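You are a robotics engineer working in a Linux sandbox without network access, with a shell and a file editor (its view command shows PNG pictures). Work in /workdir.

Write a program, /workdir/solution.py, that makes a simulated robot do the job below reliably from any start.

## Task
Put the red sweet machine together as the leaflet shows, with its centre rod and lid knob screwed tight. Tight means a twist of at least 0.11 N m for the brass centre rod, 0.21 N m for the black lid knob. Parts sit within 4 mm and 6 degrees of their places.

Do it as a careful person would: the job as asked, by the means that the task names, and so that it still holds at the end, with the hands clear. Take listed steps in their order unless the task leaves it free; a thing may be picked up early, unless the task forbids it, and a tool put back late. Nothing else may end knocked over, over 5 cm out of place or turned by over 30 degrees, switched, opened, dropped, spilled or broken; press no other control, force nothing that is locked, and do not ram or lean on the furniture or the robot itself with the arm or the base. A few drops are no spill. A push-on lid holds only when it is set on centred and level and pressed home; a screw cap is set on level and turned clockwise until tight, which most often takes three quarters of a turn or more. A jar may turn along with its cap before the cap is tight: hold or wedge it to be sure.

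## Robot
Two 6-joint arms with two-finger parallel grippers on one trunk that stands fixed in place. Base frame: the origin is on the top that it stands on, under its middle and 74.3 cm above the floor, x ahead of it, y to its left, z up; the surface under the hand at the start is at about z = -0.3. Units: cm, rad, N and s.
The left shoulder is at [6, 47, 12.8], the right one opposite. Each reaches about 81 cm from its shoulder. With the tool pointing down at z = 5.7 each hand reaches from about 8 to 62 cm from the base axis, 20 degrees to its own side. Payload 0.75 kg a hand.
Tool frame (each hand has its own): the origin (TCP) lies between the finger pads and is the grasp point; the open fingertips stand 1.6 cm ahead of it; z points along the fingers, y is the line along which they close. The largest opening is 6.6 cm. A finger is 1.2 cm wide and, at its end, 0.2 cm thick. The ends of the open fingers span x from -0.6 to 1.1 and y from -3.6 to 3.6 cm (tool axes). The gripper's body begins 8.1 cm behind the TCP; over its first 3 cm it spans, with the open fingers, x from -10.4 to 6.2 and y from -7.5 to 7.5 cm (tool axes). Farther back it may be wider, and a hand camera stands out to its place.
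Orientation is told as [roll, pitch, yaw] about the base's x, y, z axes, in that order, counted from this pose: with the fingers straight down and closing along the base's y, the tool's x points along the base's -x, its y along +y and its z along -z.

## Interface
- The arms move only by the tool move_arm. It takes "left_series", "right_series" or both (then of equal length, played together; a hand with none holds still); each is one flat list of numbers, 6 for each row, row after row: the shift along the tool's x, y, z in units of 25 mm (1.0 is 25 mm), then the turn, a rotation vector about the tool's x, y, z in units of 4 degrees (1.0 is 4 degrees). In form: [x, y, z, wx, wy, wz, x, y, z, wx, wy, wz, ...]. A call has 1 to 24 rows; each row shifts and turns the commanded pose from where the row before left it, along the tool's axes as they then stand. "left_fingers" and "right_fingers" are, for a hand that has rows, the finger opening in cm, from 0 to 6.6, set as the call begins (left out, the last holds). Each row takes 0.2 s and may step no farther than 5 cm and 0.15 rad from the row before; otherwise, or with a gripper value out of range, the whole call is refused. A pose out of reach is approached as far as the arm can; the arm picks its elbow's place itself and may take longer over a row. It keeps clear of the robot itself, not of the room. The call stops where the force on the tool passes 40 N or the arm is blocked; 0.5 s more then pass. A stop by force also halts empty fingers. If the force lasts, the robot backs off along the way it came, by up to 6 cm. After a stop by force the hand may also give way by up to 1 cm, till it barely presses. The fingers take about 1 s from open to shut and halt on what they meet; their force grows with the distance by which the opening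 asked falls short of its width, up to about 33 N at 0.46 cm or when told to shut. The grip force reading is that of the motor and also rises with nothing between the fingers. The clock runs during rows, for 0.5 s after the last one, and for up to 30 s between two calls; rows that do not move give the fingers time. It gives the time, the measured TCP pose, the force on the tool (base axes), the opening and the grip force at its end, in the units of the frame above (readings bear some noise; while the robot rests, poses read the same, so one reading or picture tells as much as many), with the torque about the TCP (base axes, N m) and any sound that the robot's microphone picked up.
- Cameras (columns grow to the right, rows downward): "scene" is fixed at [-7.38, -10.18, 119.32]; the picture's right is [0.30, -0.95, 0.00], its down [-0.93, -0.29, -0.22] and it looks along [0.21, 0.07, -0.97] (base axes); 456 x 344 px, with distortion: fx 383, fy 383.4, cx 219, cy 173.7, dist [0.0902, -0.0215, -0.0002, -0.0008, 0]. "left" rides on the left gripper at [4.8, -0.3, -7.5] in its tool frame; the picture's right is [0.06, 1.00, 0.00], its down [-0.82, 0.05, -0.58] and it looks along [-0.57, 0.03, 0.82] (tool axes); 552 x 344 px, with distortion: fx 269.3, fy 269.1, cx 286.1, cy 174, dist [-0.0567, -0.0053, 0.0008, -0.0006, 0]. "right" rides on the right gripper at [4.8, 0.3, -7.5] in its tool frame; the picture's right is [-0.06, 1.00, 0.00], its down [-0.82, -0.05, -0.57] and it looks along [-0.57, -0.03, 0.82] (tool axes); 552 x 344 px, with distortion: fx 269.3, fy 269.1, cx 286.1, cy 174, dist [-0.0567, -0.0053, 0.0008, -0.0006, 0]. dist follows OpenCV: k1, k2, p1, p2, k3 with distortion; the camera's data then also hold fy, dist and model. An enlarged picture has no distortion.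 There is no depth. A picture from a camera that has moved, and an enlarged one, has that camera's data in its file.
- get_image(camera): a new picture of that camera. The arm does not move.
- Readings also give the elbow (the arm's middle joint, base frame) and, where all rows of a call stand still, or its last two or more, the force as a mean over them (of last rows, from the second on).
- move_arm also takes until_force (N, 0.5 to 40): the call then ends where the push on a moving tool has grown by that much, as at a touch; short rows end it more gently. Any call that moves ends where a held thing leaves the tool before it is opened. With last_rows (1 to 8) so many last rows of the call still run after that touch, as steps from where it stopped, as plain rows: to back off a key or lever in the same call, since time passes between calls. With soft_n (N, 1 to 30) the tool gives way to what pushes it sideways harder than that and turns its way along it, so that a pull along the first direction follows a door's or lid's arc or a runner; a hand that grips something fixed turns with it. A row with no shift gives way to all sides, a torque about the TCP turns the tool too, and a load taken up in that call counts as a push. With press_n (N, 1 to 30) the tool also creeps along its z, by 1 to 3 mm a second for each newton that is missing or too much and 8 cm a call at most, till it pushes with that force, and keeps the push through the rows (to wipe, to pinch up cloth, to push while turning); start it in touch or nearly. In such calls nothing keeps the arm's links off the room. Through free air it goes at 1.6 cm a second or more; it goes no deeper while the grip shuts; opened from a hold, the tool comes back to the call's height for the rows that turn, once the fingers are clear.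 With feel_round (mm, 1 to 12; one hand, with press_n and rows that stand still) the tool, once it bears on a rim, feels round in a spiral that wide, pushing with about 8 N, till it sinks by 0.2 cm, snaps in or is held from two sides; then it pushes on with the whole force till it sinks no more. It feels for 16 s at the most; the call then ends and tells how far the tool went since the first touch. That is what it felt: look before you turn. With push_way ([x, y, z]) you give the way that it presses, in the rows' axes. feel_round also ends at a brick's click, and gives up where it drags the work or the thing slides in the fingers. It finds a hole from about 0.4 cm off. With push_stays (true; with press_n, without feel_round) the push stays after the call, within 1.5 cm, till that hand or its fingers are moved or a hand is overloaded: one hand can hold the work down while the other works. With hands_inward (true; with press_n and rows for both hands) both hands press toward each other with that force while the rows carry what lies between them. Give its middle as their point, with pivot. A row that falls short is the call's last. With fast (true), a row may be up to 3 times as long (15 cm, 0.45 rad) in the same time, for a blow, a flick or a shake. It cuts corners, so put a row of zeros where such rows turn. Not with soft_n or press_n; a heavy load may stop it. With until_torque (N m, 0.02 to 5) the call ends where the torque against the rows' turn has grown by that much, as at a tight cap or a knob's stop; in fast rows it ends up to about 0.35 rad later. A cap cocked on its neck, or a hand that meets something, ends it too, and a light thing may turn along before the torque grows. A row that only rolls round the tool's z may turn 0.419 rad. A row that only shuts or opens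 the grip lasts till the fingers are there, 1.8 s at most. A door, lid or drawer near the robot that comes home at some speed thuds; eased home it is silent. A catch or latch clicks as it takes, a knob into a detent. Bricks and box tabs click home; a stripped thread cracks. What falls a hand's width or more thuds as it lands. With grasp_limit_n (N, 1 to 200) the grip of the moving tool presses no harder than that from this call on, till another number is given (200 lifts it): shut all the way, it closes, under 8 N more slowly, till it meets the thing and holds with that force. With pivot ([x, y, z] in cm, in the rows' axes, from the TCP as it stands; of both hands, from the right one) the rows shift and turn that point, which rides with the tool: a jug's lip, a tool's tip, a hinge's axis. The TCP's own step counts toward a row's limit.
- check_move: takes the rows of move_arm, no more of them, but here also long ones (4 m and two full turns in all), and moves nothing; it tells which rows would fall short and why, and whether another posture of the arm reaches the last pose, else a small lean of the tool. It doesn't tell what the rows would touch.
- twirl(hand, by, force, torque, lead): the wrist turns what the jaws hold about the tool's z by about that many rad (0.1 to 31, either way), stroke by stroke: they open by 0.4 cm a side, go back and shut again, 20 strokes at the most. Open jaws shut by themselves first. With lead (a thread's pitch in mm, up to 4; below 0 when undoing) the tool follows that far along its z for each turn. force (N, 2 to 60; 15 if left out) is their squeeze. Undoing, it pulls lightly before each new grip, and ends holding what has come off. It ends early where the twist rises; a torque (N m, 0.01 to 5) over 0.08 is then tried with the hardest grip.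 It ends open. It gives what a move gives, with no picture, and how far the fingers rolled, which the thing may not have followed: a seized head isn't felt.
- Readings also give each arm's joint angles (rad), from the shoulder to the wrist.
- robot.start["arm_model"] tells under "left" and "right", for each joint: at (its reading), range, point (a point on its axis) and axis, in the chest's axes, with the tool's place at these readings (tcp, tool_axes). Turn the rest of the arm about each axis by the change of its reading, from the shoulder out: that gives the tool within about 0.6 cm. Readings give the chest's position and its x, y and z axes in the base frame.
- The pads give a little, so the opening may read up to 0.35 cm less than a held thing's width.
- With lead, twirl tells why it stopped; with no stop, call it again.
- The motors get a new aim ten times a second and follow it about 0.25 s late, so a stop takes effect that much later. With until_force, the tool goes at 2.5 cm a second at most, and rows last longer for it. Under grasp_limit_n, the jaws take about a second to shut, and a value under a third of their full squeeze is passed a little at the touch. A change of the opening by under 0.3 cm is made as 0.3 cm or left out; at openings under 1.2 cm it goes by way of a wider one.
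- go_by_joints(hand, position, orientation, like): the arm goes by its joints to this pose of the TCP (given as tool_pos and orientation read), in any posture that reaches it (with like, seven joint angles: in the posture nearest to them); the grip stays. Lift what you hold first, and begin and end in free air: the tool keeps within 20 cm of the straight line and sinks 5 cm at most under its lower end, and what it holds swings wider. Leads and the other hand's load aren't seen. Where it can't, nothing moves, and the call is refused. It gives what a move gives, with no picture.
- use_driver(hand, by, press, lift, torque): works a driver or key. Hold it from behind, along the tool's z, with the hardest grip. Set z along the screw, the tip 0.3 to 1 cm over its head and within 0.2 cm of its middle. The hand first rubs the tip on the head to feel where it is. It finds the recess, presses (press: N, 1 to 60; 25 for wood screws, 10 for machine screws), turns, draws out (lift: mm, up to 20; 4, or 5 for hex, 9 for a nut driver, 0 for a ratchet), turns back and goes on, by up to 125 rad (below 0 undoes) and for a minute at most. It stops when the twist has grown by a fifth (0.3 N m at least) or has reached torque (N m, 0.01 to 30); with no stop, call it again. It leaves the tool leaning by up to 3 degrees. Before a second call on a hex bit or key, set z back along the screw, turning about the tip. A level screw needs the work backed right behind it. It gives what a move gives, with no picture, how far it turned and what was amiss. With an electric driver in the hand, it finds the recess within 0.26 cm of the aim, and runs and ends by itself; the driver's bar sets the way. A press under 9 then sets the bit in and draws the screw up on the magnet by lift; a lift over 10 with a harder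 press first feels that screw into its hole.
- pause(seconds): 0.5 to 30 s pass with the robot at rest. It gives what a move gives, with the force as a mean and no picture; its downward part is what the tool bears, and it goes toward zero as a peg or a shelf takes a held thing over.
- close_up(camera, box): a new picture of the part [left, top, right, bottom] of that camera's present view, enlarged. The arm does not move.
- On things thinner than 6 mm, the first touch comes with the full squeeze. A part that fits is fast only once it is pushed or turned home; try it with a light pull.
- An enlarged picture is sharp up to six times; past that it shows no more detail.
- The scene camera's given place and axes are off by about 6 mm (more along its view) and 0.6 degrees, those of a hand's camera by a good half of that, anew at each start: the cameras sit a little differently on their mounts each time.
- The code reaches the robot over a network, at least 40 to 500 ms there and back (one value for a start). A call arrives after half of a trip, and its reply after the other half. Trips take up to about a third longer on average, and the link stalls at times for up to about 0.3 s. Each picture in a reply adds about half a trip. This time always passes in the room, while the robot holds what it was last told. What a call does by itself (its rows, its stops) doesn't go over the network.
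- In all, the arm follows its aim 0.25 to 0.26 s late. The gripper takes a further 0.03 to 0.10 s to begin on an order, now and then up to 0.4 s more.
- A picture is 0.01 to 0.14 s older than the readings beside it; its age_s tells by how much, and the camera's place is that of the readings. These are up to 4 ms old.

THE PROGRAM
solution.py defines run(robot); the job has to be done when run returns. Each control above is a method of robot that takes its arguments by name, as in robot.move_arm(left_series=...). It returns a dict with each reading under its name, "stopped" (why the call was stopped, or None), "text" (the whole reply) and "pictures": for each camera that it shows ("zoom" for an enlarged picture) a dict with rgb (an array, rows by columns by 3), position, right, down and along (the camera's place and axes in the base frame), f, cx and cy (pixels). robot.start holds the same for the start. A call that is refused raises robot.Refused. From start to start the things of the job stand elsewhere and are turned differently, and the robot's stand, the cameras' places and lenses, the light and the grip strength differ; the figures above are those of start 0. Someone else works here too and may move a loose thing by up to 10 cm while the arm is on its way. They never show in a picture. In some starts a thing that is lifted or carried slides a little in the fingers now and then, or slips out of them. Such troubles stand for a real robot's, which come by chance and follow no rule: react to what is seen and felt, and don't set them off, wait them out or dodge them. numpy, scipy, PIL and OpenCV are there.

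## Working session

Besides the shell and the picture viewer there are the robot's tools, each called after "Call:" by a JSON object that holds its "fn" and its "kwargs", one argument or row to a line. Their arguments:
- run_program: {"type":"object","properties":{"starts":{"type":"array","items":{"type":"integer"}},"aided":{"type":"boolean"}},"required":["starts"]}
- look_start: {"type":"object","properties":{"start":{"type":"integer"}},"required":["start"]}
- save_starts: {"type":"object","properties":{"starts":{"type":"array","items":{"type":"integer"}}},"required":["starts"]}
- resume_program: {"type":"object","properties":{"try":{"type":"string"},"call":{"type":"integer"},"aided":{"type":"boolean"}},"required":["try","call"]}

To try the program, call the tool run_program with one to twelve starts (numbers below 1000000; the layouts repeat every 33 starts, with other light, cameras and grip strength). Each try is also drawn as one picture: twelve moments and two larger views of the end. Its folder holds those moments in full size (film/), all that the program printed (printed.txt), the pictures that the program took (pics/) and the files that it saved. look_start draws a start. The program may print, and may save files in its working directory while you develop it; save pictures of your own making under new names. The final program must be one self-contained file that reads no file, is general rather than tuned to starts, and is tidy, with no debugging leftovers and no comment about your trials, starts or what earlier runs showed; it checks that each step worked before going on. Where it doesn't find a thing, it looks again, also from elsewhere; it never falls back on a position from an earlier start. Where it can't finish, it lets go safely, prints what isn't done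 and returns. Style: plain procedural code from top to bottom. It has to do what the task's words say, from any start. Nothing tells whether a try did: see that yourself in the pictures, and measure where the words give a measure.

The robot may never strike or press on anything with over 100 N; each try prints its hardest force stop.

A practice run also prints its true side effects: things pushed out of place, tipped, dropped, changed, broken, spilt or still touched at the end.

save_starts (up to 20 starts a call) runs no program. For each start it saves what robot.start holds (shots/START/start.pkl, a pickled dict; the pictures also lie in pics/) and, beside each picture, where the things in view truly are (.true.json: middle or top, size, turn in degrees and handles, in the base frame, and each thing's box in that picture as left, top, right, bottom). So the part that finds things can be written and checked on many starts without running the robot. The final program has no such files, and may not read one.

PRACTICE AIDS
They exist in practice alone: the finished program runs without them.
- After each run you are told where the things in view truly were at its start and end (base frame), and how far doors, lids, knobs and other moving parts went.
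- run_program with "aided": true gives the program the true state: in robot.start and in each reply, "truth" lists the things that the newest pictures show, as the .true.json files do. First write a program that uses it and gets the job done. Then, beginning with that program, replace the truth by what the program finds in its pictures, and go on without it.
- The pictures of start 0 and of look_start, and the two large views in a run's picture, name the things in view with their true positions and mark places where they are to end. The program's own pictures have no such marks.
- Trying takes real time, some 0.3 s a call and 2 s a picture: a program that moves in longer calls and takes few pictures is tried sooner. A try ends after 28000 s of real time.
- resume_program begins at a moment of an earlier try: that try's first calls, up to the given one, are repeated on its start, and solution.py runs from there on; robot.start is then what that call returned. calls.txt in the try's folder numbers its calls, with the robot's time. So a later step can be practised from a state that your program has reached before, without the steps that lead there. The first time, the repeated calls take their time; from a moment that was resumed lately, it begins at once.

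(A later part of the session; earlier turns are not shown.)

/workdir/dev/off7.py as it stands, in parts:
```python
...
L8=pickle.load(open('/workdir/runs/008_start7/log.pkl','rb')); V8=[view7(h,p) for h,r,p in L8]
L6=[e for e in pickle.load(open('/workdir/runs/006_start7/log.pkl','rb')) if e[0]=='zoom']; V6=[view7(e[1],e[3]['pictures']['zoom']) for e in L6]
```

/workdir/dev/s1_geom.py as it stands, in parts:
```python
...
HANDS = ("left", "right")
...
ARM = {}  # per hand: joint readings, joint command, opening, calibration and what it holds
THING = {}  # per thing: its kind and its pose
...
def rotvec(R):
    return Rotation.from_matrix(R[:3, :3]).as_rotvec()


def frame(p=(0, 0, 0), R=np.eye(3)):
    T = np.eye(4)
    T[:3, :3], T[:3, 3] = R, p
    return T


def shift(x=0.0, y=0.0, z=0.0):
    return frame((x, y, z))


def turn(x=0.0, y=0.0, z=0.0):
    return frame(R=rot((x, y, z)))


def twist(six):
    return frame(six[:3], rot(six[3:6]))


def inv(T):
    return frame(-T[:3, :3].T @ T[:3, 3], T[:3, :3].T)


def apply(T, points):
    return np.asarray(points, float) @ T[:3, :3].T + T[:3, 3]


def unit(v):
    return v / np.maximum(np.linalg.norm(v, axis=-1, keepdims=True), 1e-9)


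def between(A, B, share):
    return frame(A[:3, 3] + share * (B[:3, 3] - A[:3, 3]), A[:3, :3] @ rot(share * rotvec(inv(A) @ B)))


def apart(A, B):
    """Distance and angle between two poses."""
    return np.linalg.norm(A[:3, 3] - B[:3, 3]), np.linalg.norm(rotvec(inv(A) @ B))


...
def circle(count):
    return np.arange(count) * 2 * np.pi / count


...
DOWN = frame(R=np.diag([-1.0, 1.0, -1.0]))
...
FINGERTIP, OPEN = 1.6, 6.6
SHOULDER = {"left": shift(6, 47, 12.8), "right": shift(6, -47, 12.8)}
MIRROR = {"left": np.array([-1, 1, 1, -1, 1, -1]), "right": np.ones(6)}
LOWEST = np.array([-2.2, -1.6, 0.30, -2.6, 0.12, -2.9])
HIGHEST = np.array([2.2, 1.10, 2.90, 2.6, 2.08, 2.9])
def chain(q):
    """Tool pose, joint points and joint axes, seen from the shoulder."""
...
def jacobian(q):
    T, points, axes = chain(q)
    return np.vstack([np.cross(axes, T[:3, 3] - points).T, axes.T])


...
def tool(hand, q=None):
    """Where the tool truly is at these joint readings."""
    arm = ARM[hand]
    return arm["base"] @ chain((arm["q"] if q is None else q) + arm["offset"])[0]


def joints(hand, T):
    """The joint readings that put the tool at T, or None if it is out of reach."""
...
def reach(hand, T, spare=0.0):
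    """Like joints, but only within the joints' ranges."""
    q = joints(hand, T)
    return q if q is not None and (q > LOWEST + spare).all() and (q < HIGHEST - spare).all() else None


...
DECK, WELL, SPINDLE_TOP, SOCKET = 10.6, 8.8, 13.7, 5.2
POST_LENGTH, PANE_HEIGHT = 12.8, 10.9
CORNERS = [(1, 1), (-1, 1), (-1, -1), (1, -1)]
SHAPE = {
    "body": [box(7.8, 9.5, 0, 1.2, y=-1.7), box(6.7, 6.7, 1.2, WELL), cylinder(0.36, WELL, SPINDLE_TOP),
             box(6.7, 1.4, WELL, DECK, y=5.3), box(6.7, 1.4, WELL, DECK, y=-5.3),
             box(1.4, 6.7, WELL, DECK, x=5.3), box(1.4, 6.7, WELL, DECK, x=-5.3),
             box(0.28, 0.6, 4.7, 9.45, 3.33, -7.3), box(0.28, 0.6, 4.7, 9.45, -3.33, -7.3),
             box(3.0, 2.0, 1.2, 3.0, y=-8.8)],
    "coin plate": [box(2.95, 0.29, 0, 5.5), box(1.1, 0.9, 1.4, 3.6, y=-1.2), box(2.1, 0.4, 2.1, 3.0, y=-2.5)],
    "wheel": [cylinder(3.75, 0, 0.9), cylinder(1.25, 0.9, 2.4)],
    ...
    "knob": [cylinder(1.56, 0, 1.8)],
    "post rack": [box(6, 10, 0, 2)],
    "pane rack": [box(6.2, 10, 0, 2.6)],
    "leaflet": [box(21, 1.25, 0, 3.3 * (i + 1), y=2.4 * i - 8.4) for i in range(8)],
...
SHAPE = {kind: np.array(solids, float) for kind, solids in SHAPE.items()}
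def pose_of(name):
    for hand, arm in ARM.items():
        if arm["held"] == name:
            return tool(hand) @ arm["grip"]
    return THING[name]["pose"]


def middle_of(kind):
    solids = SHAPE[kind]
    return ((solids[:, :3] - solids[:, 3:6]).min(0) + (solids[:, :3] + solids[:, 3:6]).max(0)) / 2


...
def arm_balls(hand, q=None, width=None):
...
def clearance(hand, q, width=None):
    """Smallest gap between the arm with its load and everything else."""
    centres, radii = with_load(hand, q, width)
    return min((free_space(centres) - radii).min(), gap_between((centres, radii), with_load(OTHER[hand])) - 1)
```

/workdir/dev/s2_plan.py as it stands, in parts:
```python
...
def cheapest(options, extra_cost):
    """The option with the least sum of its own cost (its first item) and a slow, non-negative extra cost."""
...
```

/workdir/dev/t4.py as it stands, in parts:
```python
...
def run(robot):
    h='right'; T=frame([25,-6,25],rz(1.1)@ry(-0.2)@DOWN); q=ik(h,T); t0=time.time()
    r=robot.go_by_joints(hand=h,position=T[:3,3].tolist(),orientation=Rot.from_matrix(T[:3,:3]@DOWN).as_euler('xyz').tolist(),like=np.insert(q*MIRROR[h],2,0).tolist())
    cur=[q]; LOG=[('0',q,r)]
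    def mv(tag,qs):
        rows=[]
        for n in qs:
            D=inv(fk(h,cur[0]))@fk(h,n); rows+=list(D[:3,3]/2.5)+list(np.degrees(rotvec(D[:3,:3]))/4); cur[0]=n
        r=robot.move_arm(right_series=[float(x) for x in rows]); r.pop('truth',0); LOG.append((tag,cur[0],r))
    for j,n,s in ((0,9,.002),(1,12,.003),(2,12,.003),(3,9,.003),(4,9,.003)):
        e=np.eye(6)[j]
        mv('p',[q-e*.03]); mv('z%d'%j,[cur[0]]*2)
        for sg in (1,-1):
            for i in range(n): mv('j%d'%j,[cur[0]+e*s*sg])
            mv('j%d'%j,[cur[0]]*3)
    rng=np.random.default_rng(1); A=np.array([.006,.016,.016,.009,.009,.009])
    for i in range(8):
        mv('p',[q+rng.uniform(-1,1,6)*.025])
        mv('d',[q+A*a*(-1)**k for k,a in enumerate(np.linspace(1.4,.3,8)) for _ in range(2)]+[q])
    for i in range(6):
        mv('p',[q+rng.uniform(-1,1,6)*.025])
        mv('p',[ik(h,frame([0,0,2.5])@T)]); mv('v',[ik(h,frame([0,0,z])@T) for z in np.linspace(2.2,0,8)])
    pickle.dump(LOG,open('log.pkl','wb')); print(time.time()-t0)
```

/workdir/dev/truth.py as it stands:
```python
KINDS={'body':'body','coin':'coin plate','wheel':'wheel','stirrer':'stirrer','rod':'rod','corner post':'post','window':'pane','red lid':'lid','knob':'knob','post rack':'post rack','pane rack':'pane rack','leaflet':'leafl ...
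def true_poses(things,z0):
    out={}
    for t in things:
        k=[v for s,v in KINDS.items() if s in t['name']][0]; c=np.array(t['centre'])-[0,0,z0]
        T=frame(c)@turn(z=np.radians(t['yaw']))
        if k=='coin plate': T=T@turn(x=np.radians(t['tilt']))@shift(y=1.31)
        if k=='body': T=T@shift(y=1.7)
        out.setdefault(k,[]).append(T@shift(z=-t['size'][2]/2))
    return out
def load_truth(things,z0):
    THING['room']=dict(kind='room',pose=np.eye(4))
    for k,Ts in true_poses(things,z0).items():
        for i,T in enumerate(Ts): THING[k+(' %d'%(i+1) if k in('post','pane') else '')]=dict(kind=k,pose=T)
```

```bash
cd /workdir/dev
cat > s3_motion.py <<'E'
# ---------------------------------------------------------------- moving

class Trouble(Exception):
    """A step did not work out."""


PARKED = np.array([0, -0.55, 1.55, 0, 1.95, 0])
# How far each joint's reading lies beyond its command after moving up, and after moving down.
USUAL_LAG = np.array([[-5, 3, 0, -5, -4, -5], [5, 26, 17, 5, 7, 5]]) / 1000


def take_readings(reply):
    """Joint readings are coarse; the finer reading of the TCP sharpens them."""
    for hand, arm in ARM.items():
        if hand + "_tool_pos" in reply:
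            q = np.delete(reply[hand + "_joint angles"], 2) * MIRROR[hand]
            J = jacobian(q)[:3]
            miss = reply[hand + "_tool_pos"] - (SHOULDER[hand] @ chain(q)[0])[:3, 3]
            arm["q"] = q + J.T @ np.linalg.solve(J @ J.T + 150 * np.eye(3), miss)
            arm["width"] = reply[hand + "_grip_width"]
    return reply


def lag_scale(q):
    """The shoulder sags and sticks the more, the farther the arm reaches out."""
    T, points, _ = chain(q)
    return np.array([1, 0.2 + np.hypot(*(points[2] + points[3] + T[:3, 3])[:2]) / 120, 1, 1, 1, 1])


def anchor(robot, hand):
    """Make the commanded pose known by sending the arm to where it stands."""
    arm = ARM[hand]
    command = arm["q"] - arm["lag"].mean(0) * lag_scale(arm["q"])
    T = SHOULDER[hand] @ chain(command)[0]
    take_readings(robot.go_by_joints(hand=hand, position=T[:3, 3].tolist(),
                                     orientation=Rotation.from_matrix((T @ DOWN)[:3, :3]).as_euler("xyz").tolist(),
                                     like=np.insert(command * MIRROR[hand], 2, 0).tolist()))
    arm.update(command=command, anchored=True)


def play(robot, hand, commands, **options):
    """Send joint commands as rows of tool steps."""
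    arm = ARM[hand]
    for first in range(0, len(commands), 24):
        rows = []
        for command in commands[first:first + 24]:
            step = inv(chain(arm["command"])[0]) @ chain(command)[0]
            rows += (step[:3, 3] / 2.5).tolist() + (np.degrees(rotvec(step)) / 4).tolist()
            arm["command"] = command
        try:
            reply = take_readings(robot.move_arm(**{hand + "_series": rows}, **options))
        except robot.Refused as refusal:
            reply = {"stopped": refusal}
        if reply["stopped"]:
            arm.update(command=arm["q"] - arm["lag"].mean(0) * lag_scale(arm["q"]), anchored=False)
            raise Trouble(f"the {hand} arm stopped: {reply['stopped']}")
    return reply


def follow(robot, hand, path, learn=True, **options):
    """Run through joint readings, leading each joint by what it loses to friction in that direction."""
    arm = ARM[hand]
    start = turning_point = arm["q"]
    way, commands = np.zeros(6), []
    for q in path:
        moved = np.abs(q - turning_point) > 0.0006
        way = np.where(moved, np.sign(q - turning_point), way)
        turning_point = np.where(moved, q, turning_point)
        up, down = arm["lag"] * lag_scale(q)
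        resting = 0.7 * np.clip(start - arm["command"], up, down) + 0.15 * (up + down)
        commands.append(q - np.where(way > 0, up, np.where(way < 0, down, resting)))
    reply = play(robot, hand, commands, **options)
    if learn:
        lag = (arm["q"] - arm["command"]) / lag_scale(arm["q"])
        for row, used in enumerate((way > 0, way < 0)):
            arm["lag"][row, used] += 0.5 * (lag - arm["lag"][row])[used]
        arm["lag"] = np.clip(arm["lag"], USUAL_LAG - 0.02, USUAL_LAG + 0.02)
    return reply


def line(hand, A, B, pace):
    distance, angle = apart(A, B)
    count = int(max(distance / pace, angle / min(0.12, 0.1 * pace))) + 1
    path = [joints(hand, between(A, B, (i + 1) / count)) for i in range(count)]
    if any(q is None for q in path) or np.abs(np.diff([joints(hand, A)] + path, axis=0)).max() > 1:
        raise Trouble(f"a straight move of the {hand} hand is out of reach")
    return path


def glide(robot, hand, *poses, pace=1.0, **options):
    """Move the tool along straight lines, by at most pace per row."""
    stops = (tool(hand),) + poses
    return follow(robot, hand, [q for A, B in zip(stops, poses) for q in line(hand, A, B, pace)], **options)


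def settle(robot, hand, T, point=(0, 0, 1), within=0.06, tries=6):
    """Bring a point of the tool's frame closely to its place, moving only the joints that are worth it."""
    weights = np.array([1, 1, 0.4, 5, 5, 5]) / within
    subsets = (np.arange(1, 64)[:, None] >> np.arange(6)) % 2 > 0
    for _ in range(tries):
        now, q = tool(hand), ARM[hand]["q"]
        miss = weights * np.r_[apply(T, point) - apply(now, point), rotvec(T @ inv(now))]
        if max(np.hypot(*miss[:2]), abs(miss[2]), np.abs(miss[3:]).max()) < 1:
            return
        J = jacobian(q + ARM[hand]["offset"])
        J[:3] += np.cross(J[3:].T, now[:3, :3] @ point).T
        J *= weights[:, None]
        options = []
        for used in subsets:
            step = np.zeros(6)
            step[used] = np.linalg.lstsq(J[:, used], miss, rcond=None)[0]
            options.append((np.sum((J @ step - miss) ** 2) + np.sum((0.001 * J[:, used]) ** 2), step))
        follow(robot, hand, [q + min(options, key=lambda option: option[0])[1]])


def set_fingers(robot, hand, width, rows=3, **options):
    return play(robot, hand, [ARM[hand]["command"]] * rows, **{hand + "_fingers": float(min(width, OPEN))}, **options)


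def joint_steps(a, b, pace):
    """Postures on the straight way from a to b, such that nothing moves much farther than pace between them."""
    probes = [chain(a + (b - a) * share)[0] for share in np.linspace(0, 1, 5)]
    length = 4 * max(max(distance, 28 * angle) for distance, angle in map(apart, probes, probes[1:]))
    count = int(max(length, 15 * np.abs(b - a).max()) / pace) + 1
    return [a + (b - a) * (i + 1) / count for i in range(count)]


def route(hand, goal):
    """Postures that lead to the goal clear of everything."""
    start = ARM[hand]["q"]
    ends = [(tool(hand, q), clearance(hand, q) - 0.15) for q in (start, goal)]
    checked = {}

    def is_free(q):
        T = tool(hand, q)
        return clearance(hand, q) >= min(2.5, *(gap + 0.2 * max(0, apart(T, end)[0] - 3) for end, gap in ends))

    def is_open(a, b):
        key = a.tobytes() + b.tobytes()
        if key not in checked:
            steps = joint_steps(a, b, 2.0)
            checked[key] = all(map(is_free, steps[::-4] + steps))
        return checked[key]

    def exits(q):
        T = tool(hand, q)
        moved = [joints(hand, pose) for pose in (shift(z=3) @ T, shift(z=7) @ T, shift(z=14) @ T, T @ shift(z=-6))]
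        raised = [q - (0, angle, 0, 0, -angle, 0) for angle in (0.15, 0.35)]
        inside = [np.clip(p, LOWEST, HIGHEST) for p in moved + raised if p is not None]
        return [p for p in inside if np.abs(p - q).max() < 1 and is_open(q, p)]

    if is_open(start, goal):
        return [goal]
    outs, ins = [[]] + [[q] for q in exits(start)], [[]] + [[q] for q in exits(goal)]
    random = np.random.default_rng(0)
    middles = [[]]
    for _ in range(30):
        q = start + (goal - start) * random.uniform(0, 1, 6)
        q[:3] += random.uniform((-0.4, -0.8, -0.5), (0.4, 0, 0.5))
        middles.append([np.clip(q, LOWEST, HIGHEST)])
    paths = [[start] + out + middle + back + [goal] for out in outs for middle in middles for back in ins]
    for path in sorted(paths, key=lambda p: np.linalg.norm(np.diff(p, axis=0) * (3, 3, 2, 1, 1, 1), axis=1).sum()):
        if all(map(is_open, path, path[1:])):
            return path[1:]
    raise Trouble(f"no clear way for the {hand} arm")


def travel(robot, hand, goal):
    """Go to a posture through free air."""
    arm = ARM[hand]
    if goal is None:
        raise Trouble(f"a pose is out of the {hand} arm's reach")
    if not arm["anchored"]:
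        anchor(robot, hand)
    if np.abs(goal - arm["q"]).max() > 0.02:
        stops = [arm["q"]] + route(hand, goal)
        path = []
        for a, b in zip(stops, stops[1:]):
            steps = joint_steps(a, b, 3.0 if arm["held"] else 3.4)
            path += [(2 * a + steps[0]) / 3] + steps[:-1] + [(2 * b + ([a] + steps)[-2]) / 3, b]
        follow(robot, hand, path)


E
cat > s4_vision.py <<'E'
# ---------------------------------------------------------------- pictures, and fitting shapes to their edges

def camera_pose(picture):
    axes = np.array([picture["right"], picture["down"], picture["along"]]).T
    return frame(picture["position"], Rotation.from_matrix(axes).as_matrix())


def lens_of(picture):
    return dict(focal=np.array([picture["f"], picture.get("fy", picture["f"])]), centre=np.array([picture["cx"], picture["cy"]]),
                dist=np.array(picture.get("dist", np.zeros(5)), float), size=np.array(picture["rgb"].shape[1::-1]))


def sight(camera, q=None):
    """A camera's lens, its pose and the arms that may block it, now or with its arm in posture q."""
    balls = [arm_balls(hand, q if hand == camera else None) for hand in HANDS]
    centres, radii = np.vstack([b[0] for b in balls]), np.concatenate([b[1] for b in balls])
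    pose = SCENE["pose"] if camera == "scene" else tool(camera, q) @ ARM[camera]["eye"]
    beyond = np.linalg.norm(centres - pose[:3, 3], axis=1) > radii + 1.5
    lens = SCENE["lens"] if camera == "scene" else ARM[camera]["lens"]
    return dict(lens, camera=camera, pose=pose, blocks=(centres[beyond], radii[beyond] + 0.2))


def make_view(camera, picture):
    tone = cv2.GaussianBlur(16 * np.sqrt(picture["rgb"].astype(np.float32) + 4), (0, 0), 0.8)
    return dict(sight(camera), **lens_of(picture), tone=tone)


def project(view, points):
    local = apply(inv(view["pose"]), points)
    flat = local[..., :2] / np.maximum(local[..., 2:], 1e-3)
    if view["dist"].any():
        k1, k2, p1, p2, _ = view["dist"]
        square = np.minimum((flat ** 2).sum(-1, keepdims=True), 2.5)
        flat = flat * (1 + k1 * square + k2 * square ** 2 + 2 * np.clip(flat, -2, 2) @ [[p2], [p1]]) + square * (p2, p1)
    return flat * view["focal"] + view["centre"]


def photograph(robot, camera, points=None, margin=1.0):
    """A picture, enlarged on these points if any are given."""
    if points is None:
        return make_view(camera, take_readings(robot.get_image(camera=camera))["pictures"][camera])
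    whole = sight(camera)
    pixels = project(whole, points)
    inside = in_picture(whole, pixels)
    if not inside.any():
        return photograph(robot, camera)
    rim = margin * whole["focal"] / np.linalg.norm(points[inside] - whole["pose"][:3, 3], axis=1).mean()
    low, high = pixels[inside].min(0) - rim, pixels[inside].max(0) + rim
    half = np.maximum((high - low) / 2, whole["size"] / 12)
    corners = np.clip([(low + high) / 2 - half, (low + high) / 2 + half], 0, whole["size"])
    reply = robot.close_up(camera=camera, box=[int(value) for value in corners.ravel()])
    return make_view(camera, take_readings(reply)["pictures"]["zoom"])


def in_picture(view, pixels):
    return ((pixels > 3) & (pixels < view["size"] - 4)).all(-1)


def stroke(a, b, pitch=0.5):
    """Edge samples along a line: rows of point and direction."""
    a, b = np.array(a, float), np.array(b, float)
    count = int(np.linalg.norm(b - a) / pitch) + 2
    return np.hstack([a + (b - a) * (np.arange(count)[:, None] + 0.75) / (count + 0.5), np.tile(unit(b - a), (count, 1))])


def outline(corners, z, pitch=0.5):
    return np.vstack([stroke((*corners[i - 1], z), (*corners[i], z), pitch) for i in range(len(corners))])


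def rectangle(half_x, half_y, z, x=0.0, y=0.0, pitch=0.5):
    return outline([(x + i * half_x, y + j * half_y) for i, j in CORNERS], z, pitch)


def uprights(corners, bottom, top, pitch=0.5):
    return np.vstack([stroke((x, y, bottom), (x, y, top), pitch) for x, y in corners])


def cage(half_x, half_y, bottom, top, pitch=0.5):
    return np.vstack([rectangle(half_x, half_y, bottom, pitch=pitch), rectangle(half_x, half_y, top, pitch=pitch),
                      uprights(np.multiply(CORNERS, (half_x, half_y)), bottom, top, pitch)])


def ring(radius, z, x=0.0, y=0.0):
    a = circle(int(16 + 10 * radius))
    return np.c_[x + radius * np.cos(a), y + radius * np.sin(a), z + 0 * a, -np.sin(a), np.cos(a), 0 * a]


def moved_edges(T, edges):
    return np.hstack([apply(T, edges[:, :3]), edges[:, 3:] @ T[:3, :3].T])


def all_round(edges, count):
    return np.vstack([moved_edges(turn(z=angle), edges) for angle in circle(count)])


POST_PROFILE = [apply(turn(z=angle), (x, y, 0))[:2] for angle in circle(4)
                for x, y in ((0.8, -0.25), (0.4, -0.25), (0.4, 0.25), (0.8, 0.25), (0.8, 0.8))]
EDGES = {
    "body": [rectangle(6.7, 6.7, DECK, pitch=0.8), rectangle(3.9, 3.9, DECK, pitch=0.7), ring(0.3, SPINDLE_TOP),
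             all_round(rectangle(0.83, 0.83, DECK, SOCKET, SOCKET), 4), uprights(np.multiply(CORNERS, 6.7), 2, DECK, 1)],
    "coin plate": [cage(2.95, 0.29, 0, 5.5, 0.4)],
    "wheel": [ring(3.75, 0.9), ring(3.75, 0), ring(1.25, 2.4), ring(0.55, 2.4), all_round(ring(1.0, 0.9, 2.45), 3)],
    "stirrer": [ring(1.18, 1.4), ring(0.53, 1.4), all_round(rectangle(1.0, 0.17, 0.45, 2.18, pitch=0.3), 4)],
    "rod": [ring(1.08, 0), ring(1.08, 1.5), ring(0.98, 5.5), ring(0.98, 8.3), ring(0.3, 12)],
    "post": [outline(POST_PROFILE, POST_LENGTH), outline(POST_PROFILE, 0), uprights(np.multiply(CORNERS, 0.8), 0, POST_LENGTH)],
    "pane": [cage(4.75, 0.15, 0, PANE_HEIGHT)],
    "lid": [rectangle(6.6, 6.6, 1.2, pitch=0.7), rectangle(6.6, 6.6, 0.6, pitch=0.7), ring(1.75, 2.8), ring(0.68, 2.8)],
    "knob": [ring(1.56, 1.75), ring(1.56, 0.05)],
    "post rack": [cage(6, 10, 0, 2, 1)],
    "pane rack": [cage(6.2, 10, 0, 2.6, 1)],
}
EDGES = {kind: np.vstack(edges) for kind, edges in EDGES.items()}


def hidden_by(kind, T, points, eye, grow):
    """Which points a shape, grown by that much, hides from the eye."""
    solids, back = SHAPE[kind], inv(T)
    origin = apply(back, eye) - solids[:, :3]
    ray = ((points - eye) @ back[:3, :3].T)[:, None] + 1e-9
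    half = solids[:, 3:6] + grow
    first, second = (-half - origin) / ray, (half - origin) / ray
    enter, leave = np.minimum(first, second).max(2), np.maximum(first, second).min(2)
    a, b = (ray[..., :2] ** 2).sum(2), (ray[..., :2] * origin[:, :2]).sum(2)
    spread = np.sqrt(np.maximum(b * b - a * ((origin[:, :2] ** 2).sum(1) - half[:, 0] ** 2), 0))
    enter = np.where(solids[:, 6], np.maximum(enter, (-b - spread) / a), enter)
    leave = np.where(solids[:, 6], np.minimum(leave, (-b + spread) / a), leave)
    return (np.maximum(enter, 0) < np.minimum(leave, 1)).any(1)


def in_sight(view, points, ignore=()):
    """Which points lie in the picture with no arm or opaque thing in front of them."""
    eye = view["pose"][:3, 3]
    centres, radii = view["blocks"]
    along = unit(points - eye) @ (centres - eye).T
    near = ((centres - eye) ** 2).sum(1) - along ** 2 < radii ** 2
    seen = ~(near & (along > 0) & (along < np.linalg.norm(points - eye, axis=1)[:, None] + 0.2)).any(1)
    seen &= in_picture(view, project(view, points))
    for name, thing in THING.items():
        if name not in ignore and thing["kind"] != "pane" and thing["pose"] is not None:
            seen[seen] = ~hidden_by(thing["kind"], pose_of(name), points[seen], eye, 0.05)
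    return seen


def facing_edges(kind, T, eye):
    """The edges and contours of a shape at pose T that the shape itself doesn't hide from the eye."""
    edges, local = [EDGES[kind]], apply(inv(T), eye)
    for x, y, z, radius, _, half, is_round in SHAPE[kind]:
        distance = np.hypot(local[0] - x, local[1] - y)
        if is_round and distance > radius:
            angles = np.arctan2(local[1] - y, local[0] - x) + np.array([-1, 1]) * np.arccos(radius / distance)
            edges.append(uprights(np.c_[x + radius * np.cos(angles), y + radius * np.sin(angles)], z - half, z + half, 0.4))
    edges = moved_edges(T, np.vstack(edges))
    across = np.abs((unit(edges[:, :3] - eye) * edges[:, 3:]).sum(1)) < 0.99
    return edges[across & ~hidden_by(kind, T, edges[:, :3], eye, -0.01)]


def visible_edges(view, name, T):
    """Points, pixels and picture normals of the edges of a thing at pose T that this view shows."""
    edges = facing_edges(THING[name]["kind"], T, view["pose"][:3, 3])
    edges = edges[in_sight(view, edges[:, :3], (name,))]
    pixels = project(view, edges[:, :3])
    along = unit(project(view, edges[:, :3] + 0.01 * edges[:, 3:]) - pixels)
    return edges[:, :3], pixels, along[:, ::-1] * (-1, 1)


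def pixels_per_cm(view, point):
    return view["focal"][0] / max(apply(inv(view["pose"]), point)[2], 3)


def nearest_edges(view, pixels, normals, span):
    """Along each normal: the offset of the likeliest edge within span pixels, and whether there is one."""
    offsets = np.arange(-span - 1, span + 1.01, 0.5)
    grid = (pixels[:, None] + normals[:, None] * offsets[:, None]).astype(np.float32)
    profile = cv2.remap(view["tone"], grid[..., 0], grid[..., 1], cv2.INTER_LINEAR, borderMode=cv2.BORDER_REPLICATE)
    slope = np.linalg.norm(profile[:, 2:] - profile[:, :-2], axis=2)
    before, here, after, offsets = slope[:, :-2], slope[:, 1:-1], slope[:, 2:], offsets[2:-2]
    merit = np.minimum(here, 10 + 0.1 * here) * np.exp(-0.85 * (offsets / span) ** 2)
    merit *= (here >= before) & (here > after) & (here > 3)
    best = (np.arange(len(pixels)), merit.argmax(1))
    fine = (after - before)[best] / np.maximum((2 * here - before - after)[best], 1e-6)
    return offsets[best[1]] + 0.25 * np.clip(fine, -1, 1), merit[best] > 0


def refine(name, T, views, spread, about=None, span=0.4):
    """Fit a thing's pose to the edges in the views.

    spread: how far it may plausibly shift and turn, in the frame about (by default level, at its middle).
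    Returns the pose, the share and the number of its visible edge samples that fit, and the fit's information matrix.
    """
    centre = apply(T, middle_of(THING[name]["kind"]))
    about = frame(centre) if about is None else about
    prior = np.diag(1 / np.maximum(spread, 1e-5) ** 2)
    change, start = np.zeros(6), inv(about) @ T
    for width in span * np.array([1, 0.7, 0.45, 0.3, 0.2, 0.15]):
        rows, misses, scales, total = [np.zeros((0, 6))], [[]], [[]], 0
        for view in views:
            points, pixels, normals = visible_edges(view, name, T)
            if len(points):
                search = max(width * pixels_per_cm(view, centre), 2.5)
                offsets, found = nearest_edges(view, pixels, normals, search)
                local = apply(inv(view["pose"]), points)
                pull = np.c_[normals, -(normals * local[:, :2]).sum(1) / local[:, 2]] * view["focal"][0] / local[:, 2:]
                pull = pull @ (inv(about) @ view["pose"])[:3, :3].T
                rows.append(np.c_[pull, np.cross(apply(inv(about), points) - change[:3], pull)][found])
                misses.append(offsets[found])
                scales.append(np.full(found.sum(), max(search / 4, 0.02 * pixels_per_cm(view, centre))))
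                total += len(points)
        rows, misses, scales = np.vstack(rows), np.concatenate(misses), np.concatenate(scales)
        step = np.zeros(6)
        for blur in (2, 1.5, 1, 1, 1):
            weights = 0.3 / ((blur * scales) ** 2 + (misses - rows @ step) ** 2)
            information = rows.T @ (rows * weights[:, None])
            step = np.linalg.solve(information + prior, rows.T @ (weights * misses) - prior @ change)
        change += step
        T = about @ twist(change) @ start
    count = int((np.abs(misses - rows @ step) < 1.6 * scales).sum())
    return dict(pose=T, share=count / max(total, 1), count=count, information=information)


def edge_maps(view, radius):
    """For eight directions: how clearly an edge passes within radius pixels, less the clutter around."""
    radius = int(np.clip(round(radius), 1, 12))
    if ("maps", radius) not in view:
        tone = view["tone"] if radius < 3 else cv2.GaussianBlur(view["tone"], (0, 0), 1.0)
        dx, dy = cv2.Sobel(tone, -1, 1, 0, scale=1 / 8), cv2.Sobel(tone, -1, 0, 1, scale=1 / 8)
        slopes = [np.linalg.norm(dx * float(np.cos(a)) + dy * float(np.sin(a)), axis=2) for a in circle(16)[:8]]
        disc = cv2.getStructuringElement(cv2.MORPH_ELLIPSE, (2 * radius - 1,) * 2)
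        maps = []
        for i in range(8):
            clear = np.maximum(slopes[i] - slopes[i - 4] - 0.7, 0)
            near = cv2.GaussianBlur(cv2.dilate(clear / (clear + 3), disc), (0, 0), 0.5 * radius)
            maps.append(near - 0.7 * cv2.blur(near, (8 * radius + 5,) * 2))
        view["maps", radius] = np.array(maps)
    return view["maps", radius]


def lattice(x, y, z, pitch):
    axes = [pitch * np.arange(-round(half / pitch), round(half / pitch) + 1) for half in (x, y, z)]
    return np.stack(np.meshgrid(*axes), -1).reshape(-1, 3)


def match(name, poses, shifts, views, pitch):
    """Of these poses, each tried with all shifts: the one whose edges the views show best, and its score."""
    best = (-1, poses[0])
    for T in poses:
        score, count = np.zeros(len(shifts)), 15
        for view in views:
            points, _, normals = visible_edges(view, name, T)
            if len(points):
                maps = edge_maps(view, 0.5 * pitch * pixels_per_cm(view, poses[0][:3, 3]))
                ways = np.round(np.arctan2(normals[:, 1], normals[:, 0]) * 8 / np.pi).astype(int) % 8
                pixels = np.clip(project(view, points + shifts[:, None]) + 0.5, 0, view["size"] - 1).astype(int)
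                score += (maps[ways, pixels[..., 1], pixels[..., 0]] * in_picture(view, pixels)).sum(1)
                count += len(points)
        if score.max() / count > best[0]:
            best = (score.max() / count, frame(shifts[score.argmax()]) @ T)
    return best


def viewpoints(hand, target, distances, count=1500):
    """Postures in which the hand's camera has the target in the part of its picture that the fingers leave free."""
    random, eye, found = np.random.default_rng(1), ARM[hand]["eye"], []
    for _ in range(count):
        yaw, tilt, roll, right, down = random.uniform((-np.pi, -1.3, -0.4, -0.5, -0.38), (np.pi, 0.4, 0.4, 0.5, -0.27))
        T = turn(z=yaw) @ turn(y=tilt) @ turn(x=roll) @ DOWN
        way = (T @ eye)[:3, :3] @ unit(np.array([right, down, 1])) * random.uniform(*distances)
        q = reach(hand, frame(target - way - (T @ eye)[:3, 3]) @ T, 0.05)
        if q is not None and q[4] > 0.4 and abs(q[3]) < 1.7:
            found.append((q, -way))
    return found


def go_and_see(robot, hand, points, distances, preference, ignore=(), is_allowed=None):
    """Bring the hand's camera to where it sees the points. preference rates the vector from them to the camera."""
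    def blocked(q):
        if clearance(hand, q) < 3 or (is_allowed and not is_allowed(q)):
            return np.inf
        return 4 * (1 - in_sight(sight(hand, q), points, ignore).mean())

    options = [(preference(way) + 0.08 * np.abs(q - ARM[hand]["q"]).max(), q)
               for q, way in viewpoints(hand, points.mean(0), distances)]
    best = cheapest(options, blocked)
    if best is None:
        raise Trouble(f"the {hand} camera finds no place to look from")
    travel(robot, hand, best[1])


E
sed -i 's/^THING = {}.*/&\nSCENE = {}  # lens and pose of the fixed camera/' s1_geom.py
```

```text
(no output)
```

```bash
cd /workdir && ls dev runs && wc -l dev/*.py
```

```text
dev:
a.py
cal_off.pkl
kin.py
m1.py
m2.py
m3.py
m4.py
m5.py
mont.py
off7.py
p1.py
s1_geom.py
s2_plan.py
s3_motion.py
s4_vision.py
t1.py
t2.py
t3.py
t4.py
truth.py
vis0.py

runs:
003_start7
004_start7
005_start7
006_start7
007_start13
007_start25
007_start7
008_start7
009_start7
010_start7
    9 dev/a.py
   48 dev/kin.py
   13 dev/m1.py
   46 dev/m2.py
   10 dev/m3.py
   37 dev/m4.py
   25 dev/m5.py
   15 dev/mont.py
   22 dev/off7.py
   18 dev/p1.py
  280 dev/s1_geom.py
  172 dev/s2_plan.py
  183 dev/s3_motion.py
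  287 dev/s4_vision.py
   40 dev/t1.py
   31 dev/t2.py
   34 dev/t3.py
   24 dev/t4.py
   14 dev/truth.py
   50 dev/vis0.py
 1358 total
```

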